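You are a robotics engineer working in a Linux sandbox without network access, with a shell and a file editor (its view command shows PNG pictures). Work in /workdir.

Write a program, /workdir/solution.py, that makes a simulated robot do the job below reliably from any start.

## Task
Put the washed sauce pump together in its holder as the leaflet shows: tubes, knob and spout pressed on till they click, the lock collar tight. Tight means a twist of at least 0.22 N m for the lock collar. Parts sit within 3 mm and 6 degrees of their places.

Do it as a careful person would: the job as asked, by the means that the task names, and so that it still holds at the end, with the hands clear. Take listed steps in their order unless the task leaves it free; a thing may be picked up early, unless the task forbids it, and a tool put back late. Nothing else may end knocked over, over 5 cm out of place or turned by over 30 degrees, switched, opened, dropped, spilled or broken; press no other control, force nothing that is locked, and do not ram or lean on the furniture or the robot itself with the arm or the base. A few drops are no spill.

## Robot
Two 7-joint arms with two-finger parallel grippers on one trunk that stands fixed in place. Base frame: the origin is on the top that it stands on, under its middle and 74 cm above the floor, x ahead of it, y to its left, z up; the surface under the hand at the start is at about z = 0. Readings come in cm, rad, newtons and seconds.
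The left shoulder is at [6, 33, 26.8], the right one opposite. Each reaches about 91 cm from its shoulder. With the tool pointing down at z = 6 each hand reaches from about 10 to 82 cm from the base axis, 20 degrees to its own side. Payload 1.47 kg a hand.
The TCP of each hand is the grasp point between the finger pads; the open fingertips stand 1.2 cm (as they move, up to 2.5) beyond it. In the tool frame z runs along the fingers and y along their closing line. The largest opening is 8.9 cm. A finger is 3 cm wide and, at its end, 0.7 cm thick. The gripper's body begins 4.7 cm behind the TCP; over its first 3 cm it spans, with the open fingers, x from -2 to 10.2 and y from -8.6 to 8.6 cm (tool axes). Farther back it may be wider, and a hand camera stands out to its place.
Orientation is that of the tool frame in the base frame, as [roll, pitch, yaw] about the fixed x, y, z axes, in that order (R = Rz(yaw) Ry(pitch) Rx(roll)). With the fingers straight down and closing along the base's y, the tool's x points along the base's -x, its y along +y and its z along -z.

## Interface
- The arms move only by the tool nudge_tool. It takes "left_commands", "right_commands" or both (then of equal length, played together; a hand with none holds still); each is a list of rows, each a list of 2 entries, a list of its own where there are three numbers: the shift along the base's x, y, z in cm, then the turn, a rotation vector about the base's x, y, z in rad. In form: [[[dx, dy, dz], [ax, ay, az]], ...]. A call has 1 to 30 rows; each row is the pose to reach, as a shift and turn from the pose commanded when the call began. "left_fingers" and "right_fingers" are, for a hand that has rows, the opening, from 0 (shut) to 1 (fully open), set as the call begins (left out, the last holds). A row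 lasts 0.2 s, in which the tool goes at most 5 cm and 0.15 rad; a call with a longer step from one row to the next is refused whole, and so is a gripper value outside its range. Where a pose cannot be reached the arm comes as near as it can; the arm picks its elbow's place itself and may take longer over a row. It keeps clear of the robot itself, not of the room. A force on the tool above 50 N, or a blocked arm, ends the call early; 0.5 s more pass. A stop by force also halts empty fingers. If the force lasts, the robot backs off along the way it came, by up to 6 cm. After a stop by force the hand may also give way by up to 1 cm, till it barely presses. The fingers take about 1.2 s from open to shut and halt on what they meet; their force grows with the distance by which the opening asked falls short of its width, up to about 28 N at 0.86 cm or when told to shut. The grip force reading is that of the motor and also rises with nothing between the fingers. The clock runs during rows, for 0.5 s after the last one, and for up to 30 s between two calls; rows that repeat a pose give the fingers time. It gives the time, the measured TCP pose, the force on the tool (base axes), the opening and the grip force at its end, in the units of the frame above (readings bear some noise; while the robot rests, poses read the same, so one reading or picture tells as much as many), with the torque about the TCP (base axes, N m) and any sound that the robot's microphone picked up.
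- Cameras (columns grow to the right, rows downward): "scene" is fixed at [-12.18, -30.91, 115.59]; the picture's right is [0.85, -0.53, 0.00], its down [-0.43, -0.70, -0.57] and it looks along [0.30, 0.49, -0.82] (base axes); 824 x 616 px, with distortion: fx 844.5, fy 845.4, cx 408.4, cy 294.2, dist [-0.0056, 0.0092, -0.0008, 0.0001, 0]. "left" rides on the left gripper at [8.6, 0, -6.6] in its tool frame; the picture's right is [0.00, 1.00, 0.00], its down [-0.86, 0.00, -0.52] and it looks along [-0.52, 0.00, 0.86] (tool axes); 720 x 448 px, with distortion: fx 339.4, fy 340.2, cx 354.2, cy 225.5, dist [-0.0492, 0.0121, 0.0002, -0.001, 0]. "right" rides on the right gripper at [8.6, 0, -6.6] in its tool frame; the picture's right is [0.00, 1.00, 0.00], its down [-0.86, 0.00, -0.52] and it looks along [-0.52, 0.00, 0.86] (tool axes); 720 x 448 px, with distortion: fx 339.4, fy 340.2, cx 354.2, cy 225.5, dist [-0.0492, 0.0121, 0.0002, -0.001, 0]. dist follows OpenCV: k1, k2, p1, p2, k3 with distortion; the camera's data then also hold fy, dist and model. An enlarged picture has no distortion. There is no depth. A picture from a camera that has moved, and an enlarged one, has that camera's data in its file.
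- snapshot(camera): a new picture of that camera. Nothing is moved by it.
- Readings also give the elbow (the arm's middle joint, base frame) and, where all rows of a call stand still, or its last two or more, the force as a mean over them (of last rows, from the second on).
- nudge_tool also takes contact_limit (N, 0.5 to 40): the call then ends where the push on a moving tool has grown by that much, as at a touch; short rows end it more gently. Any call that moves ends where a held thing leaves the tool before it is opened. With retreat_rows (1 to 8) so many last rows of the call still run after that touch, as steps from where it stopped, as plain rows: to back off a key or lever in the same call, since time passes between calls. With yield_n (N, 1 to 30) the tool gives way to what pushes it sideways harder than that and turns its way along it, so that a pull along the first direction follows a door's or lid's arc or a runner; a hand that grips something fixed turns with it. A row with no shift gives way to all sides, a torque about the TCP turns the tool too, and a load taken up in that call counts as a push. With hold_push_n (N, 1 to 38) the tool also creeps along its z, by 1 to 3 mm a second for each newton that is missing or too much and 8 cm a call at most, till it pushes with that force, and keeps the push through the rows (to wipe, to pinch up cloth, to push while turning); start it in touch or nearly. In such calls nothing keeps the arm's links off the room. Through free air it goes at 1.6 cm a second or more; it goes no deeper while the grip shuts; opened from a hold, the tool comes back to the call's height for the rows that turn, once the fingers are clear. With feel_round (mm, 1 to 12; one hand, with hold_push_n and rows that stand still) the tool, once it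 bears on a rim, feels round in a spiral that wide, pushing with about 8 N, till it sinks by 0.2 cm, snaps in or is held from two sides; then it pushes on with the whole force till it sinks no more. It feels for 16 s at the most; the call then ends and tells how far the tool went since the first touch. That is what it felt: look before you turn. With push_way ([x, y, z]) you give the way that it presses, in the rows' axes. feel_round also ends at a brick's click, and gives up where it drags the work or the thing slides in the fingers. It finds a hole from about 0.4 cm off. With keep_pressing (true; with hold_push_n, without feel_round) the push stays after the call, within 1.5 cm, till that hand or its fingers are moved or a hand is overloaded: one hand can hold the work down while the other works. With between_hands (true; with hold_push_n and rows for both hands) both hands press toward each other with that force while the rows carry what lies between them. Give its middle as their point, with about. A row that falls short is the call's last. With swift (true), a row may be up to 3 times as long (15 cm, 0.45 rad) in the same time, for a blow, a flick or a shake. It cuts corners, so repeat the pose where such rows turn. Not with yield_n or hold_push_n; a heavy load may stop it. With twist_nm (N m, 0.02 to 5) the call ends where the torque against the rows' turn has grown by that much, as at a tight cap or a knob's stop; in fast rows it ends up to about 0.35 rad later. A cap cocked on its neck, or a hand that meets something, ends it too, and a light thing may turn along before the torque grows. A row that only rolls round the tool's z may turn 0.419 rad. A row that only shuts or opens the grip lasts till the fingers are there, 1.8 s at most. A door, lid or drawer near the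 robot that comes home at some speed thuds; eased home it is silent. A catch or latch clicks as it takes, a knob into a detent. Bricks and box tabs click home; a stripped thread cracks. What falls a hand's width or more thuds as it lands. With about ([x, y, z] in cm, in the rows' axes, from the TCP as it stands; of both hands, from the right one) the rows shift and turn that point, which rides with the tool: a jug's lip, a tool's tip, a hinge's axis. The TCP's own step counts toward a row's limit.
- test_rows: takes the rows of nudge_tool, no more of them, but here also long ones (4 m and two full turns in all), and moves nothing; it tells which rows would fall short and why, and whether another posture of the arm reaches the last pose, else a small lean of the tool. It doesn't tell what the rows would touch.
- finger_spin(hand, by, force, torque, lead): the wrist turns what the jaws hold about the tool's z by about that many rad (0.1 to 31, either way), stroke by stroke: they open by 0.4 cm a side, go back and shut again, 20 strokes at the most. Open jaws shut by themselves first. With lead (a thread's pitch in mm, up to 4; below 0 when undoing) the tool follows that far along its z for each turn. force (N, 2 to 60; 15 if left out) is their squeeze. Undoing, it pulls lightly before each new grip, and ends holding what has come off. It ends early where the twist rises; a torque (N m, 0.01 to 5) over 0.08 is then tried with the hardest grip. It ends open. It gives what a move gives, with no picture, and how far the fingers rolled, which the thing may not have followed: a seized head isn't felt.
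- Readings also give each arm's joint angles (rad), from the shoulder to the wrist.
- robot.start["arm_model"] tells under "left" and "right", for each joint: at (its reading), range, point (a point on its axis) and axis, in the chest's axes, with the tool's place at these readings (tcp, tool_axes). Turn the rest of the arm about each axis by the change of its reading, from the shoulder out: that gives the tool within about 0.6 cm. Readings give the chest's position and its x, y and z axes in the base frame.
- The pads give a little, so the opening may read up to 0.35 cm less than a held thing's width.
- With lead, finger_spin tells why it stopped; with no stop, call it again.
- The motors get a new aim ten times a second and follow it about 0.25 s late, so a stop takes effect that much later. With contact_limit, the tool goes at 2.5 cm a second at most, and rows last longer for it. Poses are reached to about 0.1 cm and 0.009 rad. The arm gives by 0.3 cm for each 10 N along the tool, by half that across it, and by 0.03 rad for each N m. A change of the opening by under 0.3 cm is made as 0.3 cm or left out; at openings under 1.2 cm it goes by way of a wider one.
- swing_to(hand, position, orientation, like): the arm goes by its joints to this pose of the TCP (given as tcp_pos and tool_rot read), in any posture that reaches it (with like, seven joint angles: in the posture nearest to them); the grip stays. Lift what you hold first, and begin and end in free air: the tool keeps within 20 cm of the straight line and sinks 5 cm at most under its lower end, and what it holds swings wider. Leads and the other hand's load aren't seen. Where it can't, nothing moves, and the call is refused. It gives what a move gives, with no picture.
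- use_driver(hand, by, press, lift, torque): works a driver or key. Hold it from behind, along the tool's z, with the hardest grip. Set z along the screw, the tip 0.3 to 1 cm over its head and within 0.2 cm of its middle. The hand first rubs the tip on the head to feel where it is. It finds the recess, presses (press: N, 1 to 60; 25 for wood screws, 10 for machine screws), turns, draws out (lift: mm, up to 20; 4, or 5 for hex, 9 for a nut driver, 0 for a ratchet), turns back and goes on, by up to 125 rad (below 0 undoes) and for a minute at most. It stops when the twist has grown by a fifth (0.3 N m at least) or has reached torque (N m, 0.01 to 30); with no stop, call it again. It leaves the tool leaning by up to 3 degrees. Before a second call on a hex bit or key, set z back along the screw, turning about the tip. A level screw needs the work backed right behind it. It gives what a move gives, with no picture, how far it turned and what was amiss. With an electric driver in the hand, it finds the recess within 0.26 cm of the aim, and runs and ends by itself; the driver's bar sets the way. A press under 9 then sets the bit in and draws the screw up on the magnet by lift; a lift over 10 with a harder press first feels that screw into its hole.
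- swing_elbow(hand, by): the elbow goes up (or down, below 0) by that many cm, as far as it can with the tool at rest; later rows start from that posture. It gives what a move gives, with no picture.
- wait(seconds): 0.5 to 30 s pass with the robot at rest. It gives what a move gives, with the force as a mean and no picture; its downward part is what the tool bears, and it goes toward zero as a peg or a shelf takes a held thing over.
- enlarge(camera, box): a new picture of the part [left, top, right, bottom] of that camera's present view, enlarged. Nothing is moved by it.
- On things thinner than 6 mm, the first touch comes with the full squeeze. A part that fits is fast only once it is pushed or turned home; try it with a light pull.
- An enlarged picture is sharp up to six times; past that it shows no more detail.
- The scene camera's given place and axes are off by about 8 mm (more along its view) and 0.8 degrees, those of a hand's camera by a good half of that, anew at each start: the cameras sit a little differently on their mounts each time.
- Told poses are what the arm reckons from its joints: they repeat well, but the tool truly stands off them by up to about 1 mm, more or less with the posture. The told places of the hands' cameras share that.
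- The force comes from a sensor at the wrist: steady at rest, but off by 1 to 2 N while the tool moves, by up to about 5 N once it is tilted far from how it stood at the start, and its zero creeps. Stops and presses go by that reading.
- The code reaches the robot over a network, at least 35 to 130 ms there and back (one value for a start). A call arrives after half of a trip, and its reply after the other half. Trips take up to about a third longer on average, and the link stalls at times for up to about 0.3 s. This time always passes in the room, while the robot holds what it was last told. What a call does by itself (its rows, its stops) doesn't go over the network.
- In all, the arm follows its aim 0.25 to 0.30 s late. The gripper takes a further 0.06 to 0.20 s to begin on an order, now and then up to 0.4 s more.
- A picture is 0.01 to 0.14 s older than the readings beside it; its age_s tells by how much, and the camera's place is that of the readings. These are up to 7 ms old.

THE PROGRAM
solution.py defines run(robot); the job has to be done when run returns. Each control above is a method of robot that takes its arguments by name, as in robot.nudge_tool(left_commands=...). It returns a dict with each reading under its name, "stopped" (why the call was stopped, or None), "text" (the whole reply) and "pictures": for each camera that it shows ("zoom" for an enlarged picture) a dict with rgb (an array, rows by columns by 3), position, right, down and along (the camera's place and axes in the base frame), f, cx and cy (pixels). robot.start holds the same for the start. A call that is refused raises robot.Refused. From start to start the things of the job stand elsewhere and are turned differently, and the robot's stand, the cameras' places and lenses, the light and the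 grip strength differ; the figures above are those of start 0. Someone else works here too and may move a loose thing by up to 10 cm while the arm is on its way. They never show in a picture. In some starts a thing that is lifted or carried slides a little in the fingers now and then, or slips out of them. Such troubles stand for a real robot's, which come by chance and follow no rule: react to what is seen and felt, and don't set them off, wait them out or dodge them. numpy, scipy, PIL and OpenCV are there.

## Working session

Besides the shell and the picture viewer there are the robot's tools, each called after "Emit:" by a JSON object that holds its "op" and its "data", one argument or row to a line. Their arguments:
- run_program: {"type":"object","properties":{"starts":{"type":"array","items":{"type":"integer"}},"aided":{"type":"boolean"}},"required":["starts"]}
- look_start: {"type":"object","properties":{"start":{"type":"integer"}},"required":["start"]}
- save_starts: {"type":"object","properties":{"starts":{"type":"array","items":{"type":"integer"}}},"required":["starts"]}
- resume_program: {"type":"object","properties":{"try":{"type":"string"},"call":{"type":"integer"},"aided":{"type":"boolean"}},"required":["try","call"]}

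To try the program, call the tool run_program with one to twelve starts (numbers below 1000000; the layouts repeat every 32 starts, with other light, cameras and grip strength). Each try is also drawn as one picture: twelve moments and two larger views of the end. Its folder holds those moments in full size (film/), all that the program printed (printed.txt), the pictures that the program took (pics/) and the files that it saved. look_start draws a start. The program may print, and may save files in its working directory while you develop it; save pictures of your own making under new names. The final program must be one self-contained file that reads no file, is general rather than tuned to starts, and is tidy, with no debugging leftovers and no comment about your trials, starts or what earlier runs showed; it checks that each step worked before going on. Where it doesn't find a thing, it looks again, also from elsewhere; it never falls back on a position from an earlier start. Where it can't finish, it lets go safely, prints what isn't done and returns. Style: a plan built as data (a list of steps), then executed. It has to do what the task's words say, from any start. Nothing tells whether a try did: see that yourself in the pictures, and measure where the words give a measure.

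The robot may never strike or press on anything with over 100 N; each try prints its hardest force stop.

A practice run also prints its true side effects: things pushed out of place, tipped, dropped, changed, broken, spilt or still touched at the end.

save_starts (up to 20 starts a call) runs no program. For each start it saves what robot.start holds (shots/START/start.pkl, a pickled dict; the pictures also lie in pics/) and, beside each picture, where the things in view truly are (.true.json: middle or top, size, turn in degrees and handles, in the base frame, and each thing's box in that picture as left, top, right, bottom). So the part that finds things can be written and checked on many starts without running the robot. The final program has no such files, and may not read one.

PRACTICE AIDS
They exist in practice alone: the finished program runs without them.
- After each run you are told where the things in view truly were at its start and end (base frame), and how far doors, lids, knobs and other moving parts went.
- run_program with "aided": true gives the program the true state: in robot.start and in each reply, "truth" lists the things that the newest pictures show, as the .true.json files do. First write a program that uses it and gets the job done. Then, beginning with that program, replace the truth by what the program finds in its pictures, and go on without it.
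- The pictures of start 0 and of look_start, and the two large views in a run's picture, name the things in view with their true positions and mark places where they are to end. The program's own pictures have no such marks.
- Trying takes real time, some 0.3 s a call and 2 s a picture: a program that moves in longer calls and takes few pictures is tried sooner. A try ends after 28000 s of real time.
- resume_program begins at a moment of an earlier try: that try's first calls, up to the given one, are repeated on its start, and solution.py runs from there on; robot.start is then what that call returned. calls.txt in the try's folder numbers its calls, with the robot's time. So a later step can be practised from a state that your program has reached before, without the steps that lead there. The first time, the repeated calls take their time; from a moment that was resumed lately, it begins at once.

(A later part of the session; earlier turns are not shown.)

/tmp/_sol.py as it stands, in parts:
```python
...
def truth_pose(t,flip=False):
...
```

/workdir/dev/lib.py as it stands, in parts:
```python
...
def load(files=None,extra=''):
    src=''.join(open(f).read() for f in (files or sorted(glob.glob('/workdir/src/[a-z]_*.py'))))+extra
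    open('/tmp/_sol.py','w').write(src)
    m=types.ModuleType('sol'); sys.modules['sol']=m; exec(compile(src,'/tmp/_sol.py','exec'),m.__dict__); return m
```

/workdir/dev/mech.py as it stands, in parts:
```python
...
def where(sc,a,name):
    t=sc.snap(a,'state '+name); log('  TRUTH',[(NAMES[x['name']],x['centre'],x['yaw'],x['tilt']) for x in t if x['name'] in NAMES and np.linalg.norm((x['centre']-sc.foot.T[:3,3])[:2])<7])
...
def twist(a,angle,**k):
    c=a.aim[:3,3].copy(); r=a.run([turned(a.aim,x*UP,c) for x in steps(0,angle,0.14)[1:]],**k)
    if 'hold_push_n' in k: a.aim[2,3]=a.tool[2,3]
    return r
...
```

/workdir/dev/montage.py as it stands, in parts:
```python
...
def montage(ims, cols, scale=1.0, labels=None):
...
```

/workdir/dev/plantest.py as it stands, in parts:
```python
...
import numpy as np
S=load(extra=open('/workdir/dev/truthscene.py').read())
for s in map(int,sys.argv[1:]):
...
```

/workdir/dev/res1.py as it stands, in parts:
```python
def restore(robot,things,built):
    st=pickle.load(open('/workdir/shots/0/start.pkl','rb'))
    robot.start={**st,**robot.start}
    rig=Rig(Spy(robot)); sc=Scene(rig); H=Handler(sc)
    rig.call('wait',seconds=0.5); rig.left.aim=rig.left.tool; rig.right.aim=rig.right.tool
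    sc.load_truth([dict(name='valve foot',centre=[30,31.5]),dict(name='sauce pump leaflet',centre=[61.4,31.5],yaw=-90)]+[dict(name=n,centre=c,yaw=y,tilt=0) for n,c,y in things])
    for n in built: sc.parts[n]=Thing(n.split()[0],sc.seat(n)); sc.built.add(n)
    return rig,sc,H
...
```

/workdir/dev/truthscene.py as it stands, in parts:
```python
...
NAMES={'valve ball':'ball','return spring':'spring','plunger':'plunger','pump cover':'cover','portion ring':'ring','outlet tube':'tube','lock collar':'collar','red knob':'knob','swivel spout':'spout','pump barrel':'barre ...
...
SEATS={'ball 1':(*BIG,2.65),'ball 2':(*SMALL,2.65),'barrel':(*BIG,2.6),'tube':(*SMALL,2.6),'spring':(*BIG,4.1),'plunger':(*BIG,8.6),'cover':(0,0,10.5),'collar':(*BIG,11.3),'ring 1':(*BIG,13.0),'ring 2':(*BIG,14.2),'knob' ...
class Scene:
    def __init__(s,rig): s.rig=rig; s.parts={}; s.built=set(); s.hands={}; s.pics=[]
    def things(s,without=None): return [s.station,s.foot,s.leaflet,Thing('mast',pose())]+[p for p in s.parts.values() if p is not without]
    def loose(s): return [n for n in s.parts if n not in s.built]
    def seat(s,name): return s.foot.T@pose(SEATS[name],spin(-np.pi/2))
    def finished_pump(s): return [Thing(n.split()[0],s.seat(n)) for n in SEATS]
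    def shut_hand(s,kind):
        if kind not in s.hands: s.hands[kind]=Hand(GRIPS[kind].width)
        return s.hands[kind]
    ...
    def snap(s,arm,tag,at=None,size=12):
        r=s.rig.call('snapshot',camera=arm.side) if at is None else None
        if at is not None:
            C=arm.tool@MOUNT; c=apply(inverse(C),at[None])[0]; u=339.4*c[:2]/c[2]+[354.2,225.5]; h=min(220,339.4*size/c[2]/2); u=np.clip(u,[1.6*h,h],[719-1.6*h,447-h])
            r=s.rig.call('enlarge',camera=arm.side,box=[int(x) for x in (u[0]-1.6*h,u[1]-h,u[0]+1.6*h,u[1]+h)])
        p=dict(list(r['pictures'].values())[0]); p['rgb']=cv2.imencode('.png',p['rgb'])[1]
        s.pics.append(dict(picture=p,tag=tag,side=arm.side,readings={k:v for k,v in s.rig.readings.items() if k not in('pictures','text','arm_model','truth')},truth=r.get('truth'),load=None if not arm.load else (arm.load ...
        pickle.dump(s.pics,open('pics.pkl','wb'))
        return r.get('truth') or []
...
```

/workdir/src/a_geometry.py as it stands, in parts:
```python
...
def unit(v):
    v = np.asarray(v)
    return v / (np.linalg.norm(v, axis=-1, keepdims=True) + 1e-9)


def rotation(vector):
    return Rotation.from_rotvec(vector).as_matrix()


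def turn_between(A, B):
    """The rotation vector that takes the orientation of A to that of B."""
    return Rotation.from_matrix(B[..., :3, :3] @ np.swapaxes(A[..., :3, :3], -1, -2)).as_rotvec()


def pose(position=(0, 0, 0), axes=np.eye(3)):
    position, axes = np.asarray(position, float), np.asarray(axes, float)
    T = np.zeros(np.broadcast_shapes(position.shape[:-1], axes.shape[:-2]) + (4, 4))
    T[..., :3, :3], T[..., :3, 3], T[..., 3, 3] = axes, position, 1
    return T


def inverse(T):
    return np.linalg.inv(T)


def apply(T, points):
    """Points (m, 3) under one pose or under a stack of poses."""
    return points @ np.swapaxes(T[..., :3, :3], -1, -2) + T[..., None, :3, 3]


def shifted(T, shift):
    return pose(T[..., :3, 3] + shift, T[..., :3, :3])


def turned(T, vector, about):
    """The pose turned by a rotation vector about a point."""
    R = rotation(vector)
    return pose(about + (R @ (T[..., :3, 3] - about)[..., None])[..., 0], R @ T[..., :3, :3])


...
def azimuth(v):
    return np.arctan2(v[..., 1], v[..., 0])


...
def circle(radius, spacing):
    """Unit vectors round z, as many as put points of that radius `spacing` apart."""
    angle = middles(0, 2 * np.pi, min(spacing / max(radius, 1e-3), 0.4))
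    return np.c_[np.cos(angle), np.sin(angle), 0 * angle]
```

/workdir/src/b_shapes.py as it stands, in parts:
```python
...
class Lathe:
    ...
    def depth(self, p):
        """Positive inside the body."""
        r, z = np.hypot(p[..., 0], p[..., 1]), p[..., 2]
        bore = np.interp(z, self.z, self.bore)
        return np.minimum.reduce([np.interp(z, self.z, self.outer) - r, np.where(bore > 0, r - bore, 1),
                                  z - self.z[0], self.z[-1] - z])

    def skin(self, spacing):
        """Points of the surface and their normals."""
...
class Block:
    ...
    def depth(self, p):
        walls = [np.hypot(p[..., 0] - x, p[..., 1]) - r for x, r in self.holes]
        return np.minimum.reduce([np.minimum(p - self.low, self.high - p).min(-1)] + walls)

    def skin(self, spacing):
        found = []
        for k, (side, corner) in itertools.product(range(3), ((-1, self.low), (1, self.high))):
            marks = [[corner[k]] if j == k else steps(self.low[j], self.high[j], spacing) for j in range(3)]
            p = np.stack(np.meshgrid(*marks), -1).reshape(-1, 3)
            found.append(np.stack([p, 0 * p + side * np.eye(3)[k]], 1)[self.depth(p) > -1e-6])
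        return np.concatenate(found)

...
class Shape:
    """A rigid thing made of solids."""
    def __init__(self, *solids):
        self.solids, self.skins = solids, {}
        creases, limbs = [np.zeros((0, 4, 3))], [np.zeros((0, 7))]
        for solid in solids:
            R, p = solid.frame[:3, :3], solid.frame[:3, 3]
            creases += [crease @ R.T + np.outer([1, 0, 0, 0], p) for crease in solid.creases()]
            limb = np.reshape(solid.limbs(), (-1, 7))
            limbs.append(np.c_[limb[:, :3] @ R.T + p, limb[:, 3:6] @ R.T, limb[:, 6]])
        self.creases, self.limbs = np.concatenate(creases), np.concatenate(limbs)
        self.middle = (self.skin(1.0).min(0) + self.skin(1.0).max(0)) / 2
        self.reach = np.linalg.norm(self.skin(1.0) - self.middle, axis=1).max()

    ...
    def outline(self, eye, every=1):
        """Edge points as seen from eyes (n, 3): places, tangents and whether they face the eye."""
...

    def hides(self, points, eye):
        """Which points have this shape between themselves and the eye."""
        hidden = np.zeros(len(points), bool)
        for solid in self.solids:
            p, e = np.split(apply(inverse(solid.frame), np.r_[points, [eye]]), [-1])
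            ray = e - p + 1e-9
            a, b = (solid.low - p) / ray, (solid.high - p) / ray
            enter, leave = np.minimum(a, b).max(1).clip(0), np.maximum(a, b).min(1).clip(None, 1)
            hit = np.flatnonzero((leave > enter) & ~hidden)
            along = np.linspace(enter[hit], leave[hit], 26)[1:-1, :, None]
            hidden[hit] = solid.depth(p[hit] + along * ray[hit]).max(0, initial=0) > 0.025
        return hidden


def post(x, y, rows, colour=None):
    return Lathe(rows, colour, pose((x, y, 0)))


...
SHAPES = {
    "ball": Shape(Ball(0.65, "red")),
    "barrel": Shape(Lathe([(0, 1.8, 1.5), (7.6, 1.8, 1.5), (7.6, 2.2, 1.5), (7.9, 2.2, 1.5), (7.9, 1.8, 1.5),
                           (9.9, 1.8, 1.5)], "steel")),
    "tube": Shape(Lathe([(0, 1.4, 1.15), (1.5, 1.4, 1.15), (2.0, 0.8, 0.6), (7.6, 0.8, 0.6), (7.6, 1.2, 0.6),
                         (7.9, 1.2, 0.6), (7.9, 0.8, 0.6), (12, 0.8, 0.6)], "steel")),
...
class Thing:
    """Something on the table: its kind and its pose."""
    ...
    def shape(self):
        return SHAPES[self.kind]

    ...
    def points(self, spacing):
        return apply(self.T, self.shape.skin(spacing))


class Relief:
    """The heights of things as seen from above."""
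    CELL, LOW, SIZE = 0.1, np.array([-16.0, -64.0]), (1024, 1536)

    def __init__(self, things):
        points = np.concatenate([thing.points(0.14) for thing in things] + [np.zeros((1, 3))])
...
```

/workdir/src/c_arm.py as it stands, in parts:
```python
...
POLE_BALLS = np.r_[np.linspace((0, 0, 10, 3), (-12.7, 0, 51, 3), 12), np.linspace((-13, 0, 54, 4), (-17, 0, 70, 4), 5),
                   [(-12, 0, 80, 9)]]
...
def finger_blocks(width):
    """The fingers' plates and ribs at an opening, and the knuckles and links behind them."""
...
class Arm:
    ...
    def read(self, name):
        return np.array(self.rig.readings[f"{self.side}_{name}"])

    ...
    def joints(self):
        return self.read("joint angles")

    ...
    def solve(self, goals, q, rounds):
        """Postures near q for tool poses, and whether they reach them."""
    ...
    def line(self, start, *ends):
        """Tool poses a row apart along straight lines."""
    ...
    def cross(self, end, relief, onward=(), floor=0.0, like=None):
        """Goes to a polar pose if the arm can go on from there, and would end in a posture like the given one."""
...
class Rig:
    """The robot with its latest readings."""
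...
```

View /tmp/m.png

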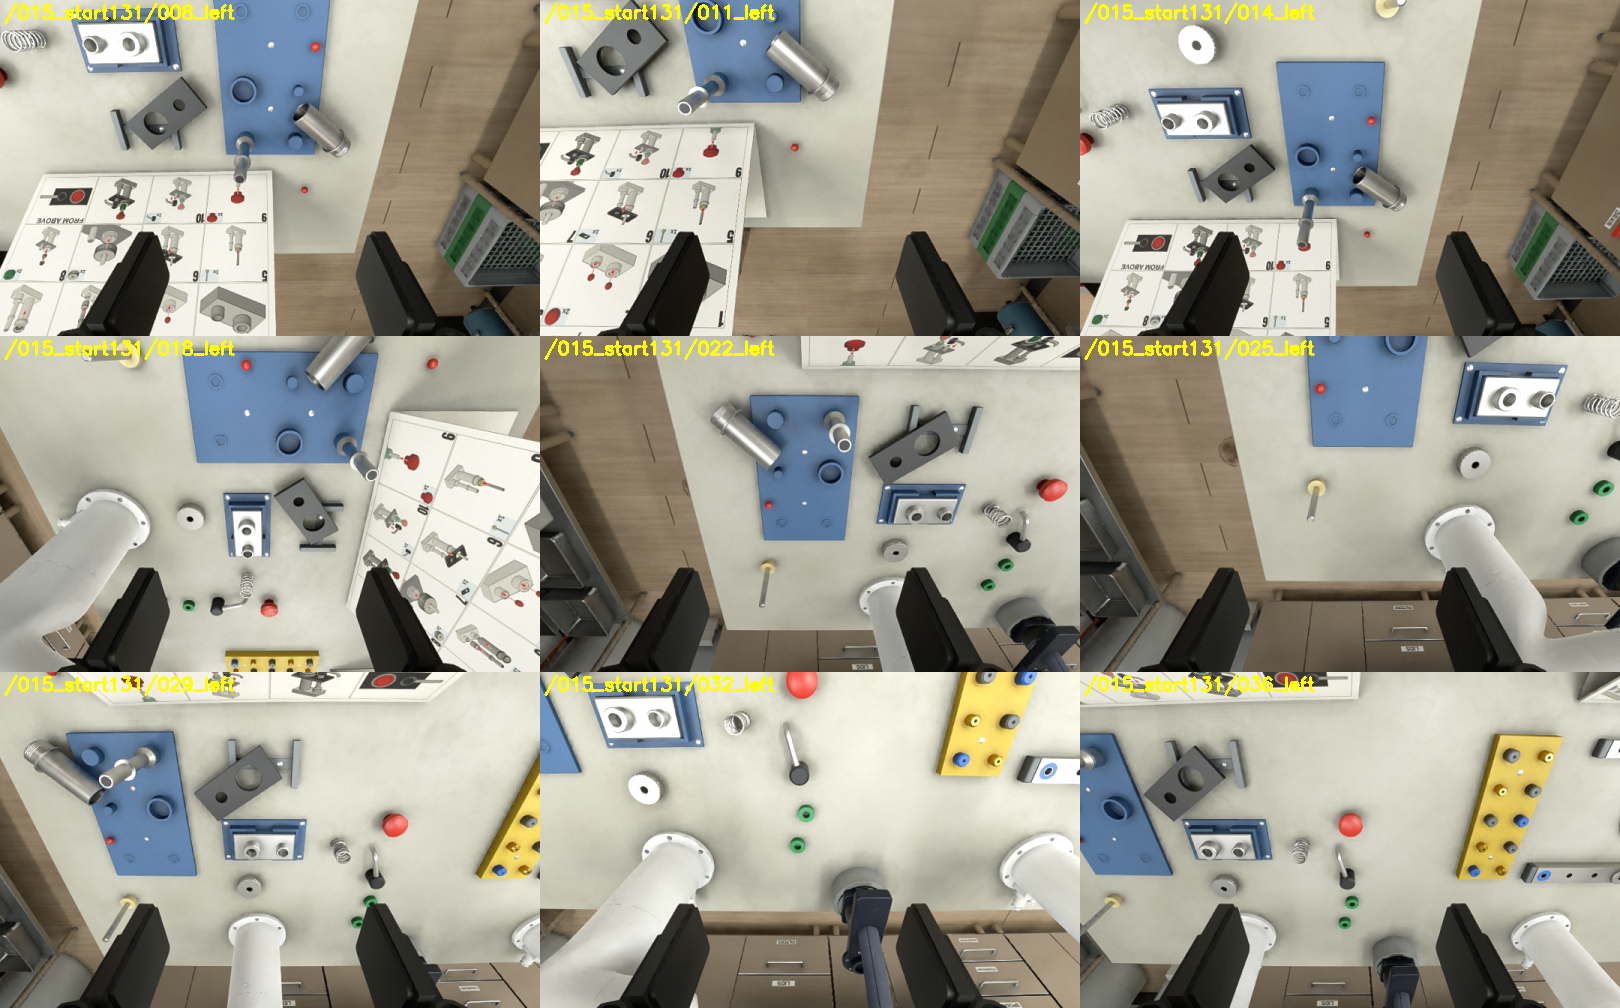

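```bash
cd /workdir; cat > dev/data.py <<'E'
import glob,pickle,cv2,numpy as np
def rundir(s): return glob.glob(f'/workdir/runs/01[567]_start{s}')[0]
def pics(d):
    P=pickle.load(open(d+'/pics.pkl','rb'))
    for p in P: p['picture']['rgb']=cv2.imdecode(p['picture']['rgb'],1)
    return P
E
python - <<'E'
import sys; sys.path.insert(0,'/workdir/dev')
from data import *; from montage import montage
ims=[pics(rundir(s))[7]['picture']['rgb'][:330,:,::-1] for s in range(128,160,2)]
cv2.imwrite('/tmp/m.png',montage(ims,4,0.6,list(range(128,160,2))))
E
```

```text
(no output)
```

View /tmp/m.png

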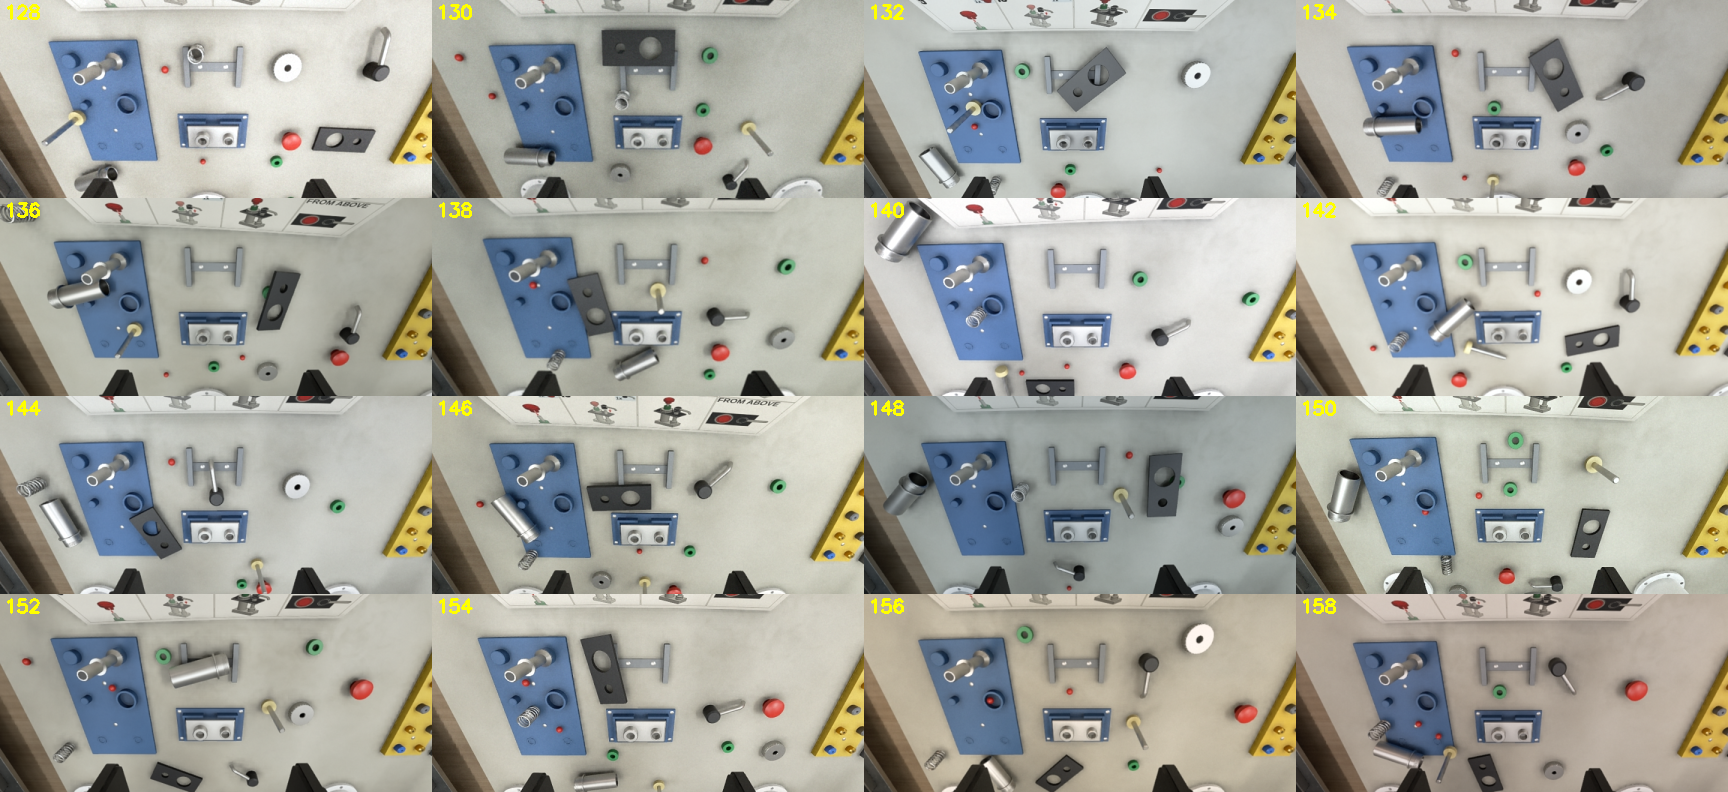

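```bash
cd /workdir; python - <<'E'
import re
s=open('src/b_shapes.py').read()
old=s[s.index('    def hides(self, points, eye):'):s.index('def post(')]
new='''    def trace(self, eye, rays, limit=np.inf):
        """How many of their lengths rays from the eye go until they meet this shape."""
        met = np.full(len(rays), np.inf)
        for solid in self.solids:
            start, ways = apply(inverse(solid.frame), eye[None]), rays @ solid.frame[:3, :3] + 1e-9
            a, b = (solid.low - start) / ways, (solid.high - start) / ways
            enter, leave = largest(np.minimum(a, b)).clip(0), -largest(-np.maximum(a, b)).clip(-limit)
            hit = np.flatnonzero(leave > enter)
            along = np.linspace(enter[hit], leave[hit], 22)[1:-1]
            inside = solid.depth(start + along[..., None] * ways[hit]) > 0.025
            met[hit] = np.minimum(met[hit], np.where(inside, along, np.inf).min(0))
        return met


'''
s=s.replace(old,new)
s=s.replace("return np.minimum.reduce([np.minimum(p - self.low, self.high - p).min(-1)] + walls)","return np.minimum.reduce([-largest(np.maximum(self.low - p, p - self.high))] + walls)")
s=s.replace('''        self.middle = (self''','''        self.paints = [(s.colour, scatter(apply(s.frame, s.skin(0.3)[:, 0]), 16)) for s in solids if s.colour]
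        self.middle = (self''')
s=s.replace('''        return apply(self.T, self.shape.skin(spacing))
''','''        return apply(self.T, self.shape.skin(spacing))

    def trace(self, eye, rays, limit=np.inf):
        near = np.linalg.norm(np.cross(unit(rays), self.middle - eye), axis=1) < self.shape.reach
        met = np.full(len(rays), np.inf)
        met[near] = self.shape.trace(apply(inverse(self.T), eye[None])[0], rays[near] @ self.T[:3, :3], limit)
        return met
''')
open('src/b_shapes.py','w').write(s)
s=open('src/a_geometry.py').read()
s+='''

def largest(v):
    return np.maximum(np.maximum(v[..., 0], v[..., 1]), v[..., 2])


def scatter(points, count):
    """So many of the points, spread evenly."""
    chosen, apart = [], np.linalg.norm(points - points.mean(0), axis=1)
    for k in range(count):
        chosen.append(points[apart.argmax()])
        apart = np.minimum(apart if k else np.inf, np.linalg.norm(points - chosen[-1], axis=1))
    return np.array(chosen)
'''
open('src/a_geometry.py','w').write(s)
E
cat > src/d_vision.py <<'E'


# ---------------------------------------------------------------- pictures

SLANTS = 8          # edges are sorted into so many directions
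CELL = 4            # pixels to a cell of the maps of colours and of what is in the way


def ramp(value, low, high):
    return np.clip((value - low) / (high - low), 0, 1)


def colour_maps(rgb):
    """For each colour, how well each pixel fits it (0 to 1), with the table taken as white."""
    image = cv2.resize(rgb, None, fx=0.5, fy=0.5, interpolation=cv2.INTER_AREA).astype(np.float32) + 4
    pale = image[-largest(-image) > 0.72 * largest(image)]
    pale = pale[pale[:, 1] >= np.percentile(pale[:, 1], 35)] if len(pale) else np.full((1, 3), 200)
    image /= np.median(pale, 0)
    light = largest(image)
    r, g, b = np.moveaxis(image, 2, 0) / (light + 0.08)
    maps = {"red": ramp(r - np.maximum(g, b), 0.15, 0.35), "green": ramp(g - np.maximum(r, b), 0.06, 0.2),
            "yellow": ramp(np.minimum(r, g) - b, 0.06, 0.16) * ramp(light, 0.45, 0.7),
            "blue": ramp(b - r, 0.17, 0.35)}
    maps["steel"] = 1 - np.maximum.reduce(list(maps.values()))
    maps["black"] = maps["steel"] * ramp(light, 0.8, 0.6)
    return {name: (255 * fits).astype(np.uint8) for name, fits in maps.items()}


def edge_maps(image):
    """For each direction, the distance of each pixel from an edge of that direction, in quarter pixels."""
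    dx, dy = (cv2.Sobel(image, cv2.CV_16S, *order) for order in ((1, 0), (0, 1)))
    best = (dx.astype(np.float32) ** 2 + dy.astype(np.float32) ** 2).argmax(2)[..., None]
    dx, dy = (np.take_along_axis(d, best, 2)[..., 0] for d in (dx, dy))
    floor = max(3.5 * np.median(np.hypot(dx, dy)), 0.11 * np.median(image))
    edges = cv2.Canny(dx, dy, floor, 1.8 * floor, L2gradient=True) > 0
    slant = np.arctan2(dx, -dy) * SLANTS / np.pi
    maps = [~edges | (np.abs((slant - k + SLANTS / 2) % SLANTS - SLANTS / 2) > 0.85) for k in range(SLANTS)]
    return np.array([(4 * cv2.distanceTransform(m.astype(np.uint8), cv2.DIST_L2, 3).clip(0, 63)).astype(np.uint8)
                     for m in maps])


class View:
    """A picture, made ready for matching shapes to it."""

    def __init__(self, picture, mount_error, fingers=(), balls=np.zeros((0, 4))):
        rgb = np.ascontiguousarray(picture["rgb"])
        self.size = np.array(rgb.shape[1::-1])
        self.f, self.centre = np.array([picture["f"], picture.get("fy", picture["f"])]), (picture["cx"], picture["cy"])
        if picture.get("dist") is not None:
            K = np.array([[self.f[0], 0, self.centre[0]], [0, self.f[1], self.centre[1]], [0, 0, 1]])
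            rgb = cv2.undistort(rgb, K, np.array(picture["dist"], float))
        axes = Rotation.from_matrix(np.transpose([picture[name] for name in ("right", "down", "along")]))
        self.told, self.mount_error = pose(picture["position"], axes.as_matrix()), mount_error
        self.fingers, self.balls = list(fingers), balls
        self.image = cv2.GaussianBlur(rgb, (0, 0), 0.8)
        self.colours, self.edges = colour_maps(rgb), edge_maps(self.image)
        self.drawn, self.ranges = {}, None

    @property
    def camera(self):
        return self.told @ self.mount_error

    def pixels(self, points):
        """For points in the camera's frame, their pixels and whether they lie in the picture."""
        u, v = (points[..., k] / np.maximum(points[..., 2], 1) * float(self.f[k]) + self.centre[k] for k in (0, 1))
        return u, v, (points[..., 2] > 1) & (u > 1) & (v > 1) & (u < self.size[0] - 3) & (v < self.size[1] - 3)

    def robot_ranges(self, rays, limit=np.inf):
        eye = self.camera[:3, 3]
        met = np.min([thing.trace(eye, rays, limit) for thing in self.fingers] + [np.full(len(rays), np.inf)], 0)
        squares = np.sum(rays ** 2, 1)
        for *centre, radius in self.balls:
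            along = rays @ (centre - eye) / squares
            hit = (along > 0) & (np.sum((centre - eye) ** 2) - along ** 2 * squares < radius ** 2)
            met[hit] = np.minimum(met[hit], along[hit] - 0.5 * radius)
        return met

    def draw(self, things):
        """Notes how far off the robot and these things are in each cell of the picture."""
        v, u = np.mgrid[CELL / 2:self.size[1] + CELL / 2:CELL, CELL / 2:self.size[0] + CELL / 2:CELL]
        rays = np.c_[(np.c_[u.ravel(), v.ravel()] - self.centre) / self.f, np.ones(u.size)] @ self.camera[:3, :3].T
        drawn, self.drawn = self.drawn, {}
        for thing in (None, *things):
            key = thing and thing.T.tobytes() + thing.kind.encode()
            if key not in drawn:
                drawn[key] = (thing.trace(self.camera[:3, 3], rays) if thing else self.robot_ranges(rays)).astype(np.float16)
            self.drawn[key] = drawn[key]
        self.ranges = np.min(list(self.drawn.values()), 0).astype(np.float32).reshape(u.shape)

    def sample(self, points):
        """For points in the camera's frame, their whole pixels and whether they can be seen."""
        u, v, seen = self.pixels(points)
        u, v = ((w + 0.5).astype(np.int32) * seen for w in (u, v))
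        return u, v, seen & (points[..., 2] < self.ranges[v // CELL, u // CELL] + 0.4)

    def evidence(self, shape, poses, tolerance, every):
        """For poses of a shape: the sum and the weight of the votes of its edges, and of its colours."""
        relative = (inverse(self.camera) @ poses).astype(np.float32)
        R, origin = relative[:, :3, :3], relative[:, None, :3, 3]
        places, tangents, facing = shape.outline(-(origin @ R)[:, 0], every)
        places, tangents = apply(relative, places), tangents @ np.swapaxes(R, 1, 2)
        u, v, seen = self.sample(places)
        du, dv = (tangents[..., k] - places[..., k] / np.maximum(places[..., 2], 1) * tangents[..., 2] for k in (0, 1))
        slant = np.rint(np.arctan2(dv, du) * (SLANTS / np.pi)).astype(np.int32)
        width = 4 * np.hypot(1.2, tolerance * self.f[0] / np.maximum(origin[..., 2], 5), dtype=np.float32)
        along, across = (1 / (1 + (self.edges[(slant + k) % SLANTS, v, u] / width) ** 2) for k in (0, SLANTS // 2))
        weight = (seen & facing) * np.minimum(np.abs(du) + np.abs(dv), 1)
        votes = [(weight * (along - 0.35 * across)).sum(1), weight.sum(1), 0, 0]
        for colour, points in shape.paints:
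            u, v, seen = self.sample(apply(relative, points.astype(np.float32)))
            votes[2] += (self.colours[colour][v // 2, u // 2] * seen).sum(1) / 255
            votes[3] += seen.sum(1)
        return np.array(np.broadcast_arrays(*votes))

    def offsets(self, thing, span, others):
        """For the thing's edge points in sight: places, the directions across the edges, how far
        off that way (within about span) the picture has an edge, its clearness and a pixel's size."""
        camera = self.camera
        eye = camera[:3, 3]
        places, tangents, facing = thing.shape.outline(apply(inverse(thing.T), eye[None]))
        places, tangents = apply(thing.T, places[facing]), tangents[facing] @ thing.T[:3, :3].T
        seen = self.pixels(apply(inverse(camera), places))[2]
        places, tangents = places[seen], tangents[seen]
        across = np.cross(unit(places - eye), tangents)
        seen = (np.linalg.norm(across, axis=1) > 0.3) & (self.robot_ranges(places - eye, 1) > 1)
        for other in (thing, *others):
            seen[seen] = other.trace(eye, places[seen] - eye, 1) > 1
        places, tangents, across = places[seen], tangents[seen], unit(across[seen])
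        if not len(places):
            return places, across, *np.zeros((3, 0))
        pixel = apply(inverse(camera), places)[:, 2] / self.f[0]
        reach = np.hypot(span, 1.5 * pixel)
        marks = np.linspace(-2, 2, 1 + 2 * int(np.clip(np.median(2.5 * reach / pixel), 5, 40)))
        lines = places[:, None] + (reach[:, None] * marks)[..., None] * across[:, None]
        profile = 0
        for along in (-0.07, 0, 0.07):
            u, v, _ = self.pixels(apply(inverse(camera), lines + along * tangents[:, None]))
            profile += cv2.remap(self.image, u.astype(np.float32), v.astype(np.float32), cv2.INTER_LINEAR,
                                 borderMode=cv2.BORDER_REPLICATE) / 3
        slope = np.linalg.norm(np.gradient(profile, marks, axis=1), axis=2) * (pixel / reach)[:, None]
        left, middle, right = slope[:, :-2], slope[:, 1:-1], slope[:, 2:]
        clearness = (middle >= np.maximum(left, right)) * middle ** 2 / (middle ** 2 + 7 ** 2)
        peak = np.arange(len(places)), (clearness * np.exp(-marks[1:-1] ** 2 / 2)).argmax(1)
        between = 0.5 * (left - right)[peak] / np.minimum((left - 2 * middle + right)[peak], -1e-6)
        offset = reach * (marks[1:-1][peak[1]] + between.clip(-0.5, 0.5) * (marks[1] - marks[0]))
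        return places, across, offset, clearness[peak], pixel


def nudged(T, twist, about):
    return shifted(turned(T, twist[..., 3:], about), twist[..., :3])


def fit(thing, views, slack, span, others=(), axes=np.eye(3), mount_slack=0.0):
    """Moves a thing so that its edges lie on those of the pictures; gives the share of them that do.

    slack is how far it is expected to shift along and turn about the given axes.  With
    mount_slack the error of the camera's mount, which the views share, is fitted as well."""
    start, middle, mount = thing.T, thing.middle, views[0].mount_error.copy()
    scales, x = np.r_[slack, np.broadcast_to(mount_slack, 6)], np.zeros(12)
    for span in np.geomspace(span, 0.05, 3 + int(np.log2(span / 0.05))):
        rows = []
        for view in views:
            places, across, offset, clearness, pixel = view.offsets(thing, span, others)
            eye, R = view.camera[:3, 3], view.camera[:3, :3]
            rows.append(np.c_[across @ axes, np.cross(places - thing.middle, across) @ axes, -across @ R,
                              -np.cross(places - eye, across) @ R, offset, clearness, np.hypot(0.02, 0.5 * pixel)])
        rows = np.concatenate(rows)
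        J, (offset, clearness, noise) = rows[:, :12] * scales, rows[:, 12:].T
        step = np.zeros(12)
        for _ in range(4):
            weight = 0.15 * clearness / noise ** 2 / (1 + ((offset - J @ step) / np.hypot(span / 2, noise)) ** 2) ** 2
            step = np.linalg.solve(J.T * weight @ J + np.eye(12), J.T * weight @ offset - x)
        x += step
        twists = (x * scales).reshape(4, 3)
        thing.T = nudged(start, (twists[:2] @ axes.T).ravel(), middle)
        views[0].mount_error[:] = mount @ pose(twists[2], rotation(twists[3]))
    return np.sum(clearness / (1 + ((offset - J @ step) / (2 * noise)) ** 4)) / (len(rows) + 5)
E
cat > dev/vis.py <<'E'
import sys,time; sys.path.insert(0,'/workdir/dev')
from data import *; from montage import montage; import lib
S=lib.load(extra=open('/workdir/dev/truthscene.py').read().replace('class Scene:','class TScene:').replace('SEATS={','TSEATS={')); globals().update({k:v for k,v in vars(S).items() if not k.startswith('__')})
class FakeRobot:
    def __init__(s,d):
        try: s.start=pickle.load(open(d+'/start.pkl','rb'))
        except FileNotFoundError: s.start=pickle.load(open('/workdir/runs/015_start128/start.pkl','rb'))
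def make_view(rig,p,err):
    rig.readings.update(p['readings'])
    balls=np.concatenate([np.c_[a.balls(a.joints[None])[0],a.radii][(a.link<6) if a.side==p['side'] else slice(None)] for a in(rig.left,rig.right)]+[POLE_BALLS])
    f=[]
    if p['side']!='scene':
        a=rig.left; SHAPES.setdefault(('fingers%.1f'%a.width),None)
        k='fingers%.1f'%a.width
        if SHAPES[k] is None: SHAPES[k]=Shape(*sum(finger_blocks(a.width),[]))
        f=[Thing(k,a.tool)]
    return View(p['picture'],err,f,balls)
def overlay(v,things,others=(),scale=1,rgb=None,box=None,offs=False):
    im=(v.image if rgb is None else rgb)[...,::-1].copy(); im=cv2.resize(im,None,fx=scale,fy=scale,interpolation=cv2.INTER_CUBIC)
    for t in things:
        pl,ac,off,cl,px=v.offsets(t,0.05,[o for o in (*things,*others) if o is not t])
        u,w,_=v.pixels(apply(inverse(v.camera),pl))
        for a,b in zip(u,w): cv2.circle(im,(int(((a+.5)*scale-.5)*16),int(((b+.5)*scale-.5)*16)),14,(255,0,255),-1,cv2.LINE_AA,4)
    if box is not None: im=im[box[1]*scale:box[3]*scale,box[0]*scale:box[2]*scale]
    return im
def truths(P):
    out=[]
    for p in P:
        for t in p['truth'] or []:
            if t['name'] in NAMES and not any(o['name']==t['name'] and np.linalg.norm(np.subtract(o['centre'],t['centre']))<0.5 for o in out): out.append(t)
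    return out
E
cat > /tmp/t1.py <<'E'
exec(open('/workdir/dev/vis.py').read())
SHAPES['bench']=Shape(*SHAPES['station'].solids,*SHAPES['foot'].solids)
for s in (128,130,140,148):
    d=rundir(s); P=pics(d); rig=Rig(FakeRobot(d)); err=np.eye(4); t=time.time()
    V=[make_view(rig,p,err) for p in P[1:]]; t1=time.time()
    T=truths(P); foot=[t for t in T if t['name']=='valve foot'][0]['centre']
    b=Thing('bench',pose((foot[0]+.5,foot[1]-.5,0)))
    q=fit(b,V,[2,2,0,0,0,.05],1.0,mount_slack=[.4]*3+[.01]*3)
    print(s,q,b.T[:3,3],azimuth(b.T[:3,0]),err[:3,3],np.degrees(turn_between(np.eye(4),err)),t1-t,time.time()-t1)
    if s==128: cv2.imwrite('/tmp/m.png',np.r_[overlay(V[6],[b],scale=4,box=(50,50,450,290))])
E
python /tmp/t1.py
```

```text
128 0.36822631090307734 [30.41 31.33  0.  ] 0.00042270595600982604 [-0.76  0.1   0.48] [-0.15  0.94  0.19] 1.1697802543640137 0.8112666606903076
130 0.3441650928753725 [25.18  6.18  0.  ] -0.003906497574041044 [-0.03 -0.23 -0.02] [-0.37 -0.3  -0.24] 1.2080647945404053 0.8330018520355225
140 0.44493463548814277 [30.05  1.33  0.  ] -0.009385630733979694 [-0.01 -0.41  0.11] [-0.77 -0.16  0.13] 1.1663367748260498 0.7767236232757568
148 0.3714220790026795 [30.19  1.42  0.  ] -0.010075108471703996 [ 0.05 -0.29 -0.77] [-0.9  -0.24  0.14] 1.1768012046813965 0.7761895656585693
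```

View /tmp/m.png

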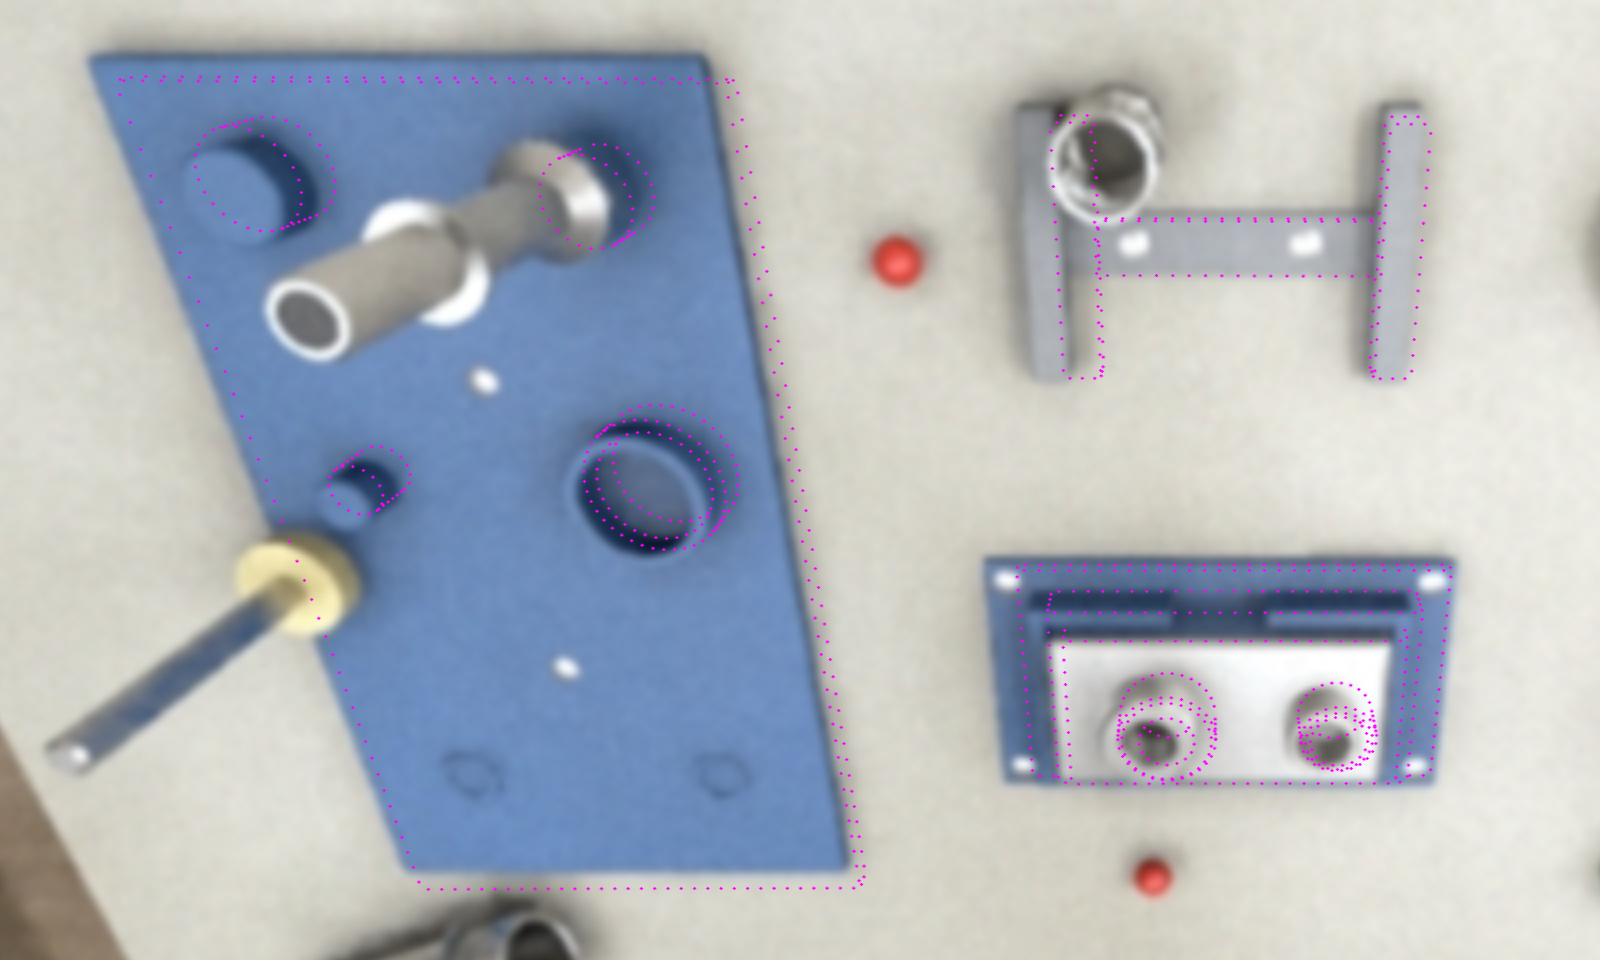

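```bash
cd /workdir; cat >> dev/vis.py <<'E'
import copy
def merged(things):
    sol=[]
    for t in things:
        for s in t.shape.solids:
            c=copy.copy(s); c.frame=t.T@s.frame; sol.append(c)
    return Shape(*sol)
def truth_things(P):
    out=[]
    for t in truths(P):
        k=NAMES[t['name']]
        if k=='foot': out.append(Thing(k,pose((*t['centre'][:2],0))))
        elif k!='leaflet' and t['tilt']<1: out.append(Thing(k,truth_pose(t)))
    return out
def calibrated(s):
    d=rundir(s); P=pics(d); rig=Rig(FakeRobot(d)); err=np.eye(4)
    V=[make_view(rig,p,err) for p in P[1:]]
    th=truth_things(P); SHAPES['all']=merged([t for t in th if t.kind not in('spring','spout','cover')]); b=Thing('all',pose())
    for sp in(1.0,0.4): q=fit(b,V,[0]*6,sp,mount_slack=[.4]*3+[.01]*3)
    return P,V,th,err,q
def ortho(v,x0,x1,y0,y1,z,px=40):
    X,Y=np.meshgrid(np.arange(x1,x0,-1/px),np.arange(y1,y0,-1/px),indexing='ij')
    u,w,ok=v.pixels(apply(inverse(v.camera),np.stack([X,Y,0*X+z],-1)))
    return cv2.remap(v.image,u.astype('f4'),w.astype('f4'),cv2.INTER_CUBIC),ok
E
cat > /tmp/t1.py <<'E'
exec(open('/workdir/dev/vis.py').read())
for s in (130,140,148,128):
    P,V,th,err,q=calibrated(s); print(s,q,err[:3,3],np.degrees(turn_between(np.eye(4),err)))
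F=[t for t in th if t.kind=='foot'][0].T[:3,3]
A=[ortho(v,F[0]-10,F[0]+19,F[1]-9,F[1]+30,0.8) for v in V]
st=np.array([np.where(o[...,None],a,np.nan) for a,o in A],np.float16)
im=np.nan_to_num(np.nanmedian(st.astype('f4'),0)).astype('u1')[...,::-1].copy()
for x in range(-10,20):
    r=int((19-x)*40); cv2.line(im,(0,r),(12,r),(0,0,255),1); cv2.putText(im,str(x),(14,r+4),0,0.4,(0,0,255))
for y in range(-9,31):
    c=int((30-y)*40); cv2.line(im,(c,0),(c,12),(0,0,255),1); cv2.putText(im,str(y),(c-6,24),0,0.4,(0,0,255))
cv2.imwrite('/tmp/m.png',im)
E
python /tmp/t1.py 2>&1 | grep -v Warn
```

```text
130 0.5749402189203041 [-0.3   0.13  0.27] [ 0.18 -0.3  -0.59]
140 0.5349934328283024 [-0.01 -0.04  0.2 ] [-0.07 -0.26  0.09]
148 0.5309361719128252 [-0.38  0.2  -1.33] [-0.44  0.33  0.31]
128 0.5167013533320384 [0.07 0.22 0.93] [-0.24 -0.16 -0.01]
```

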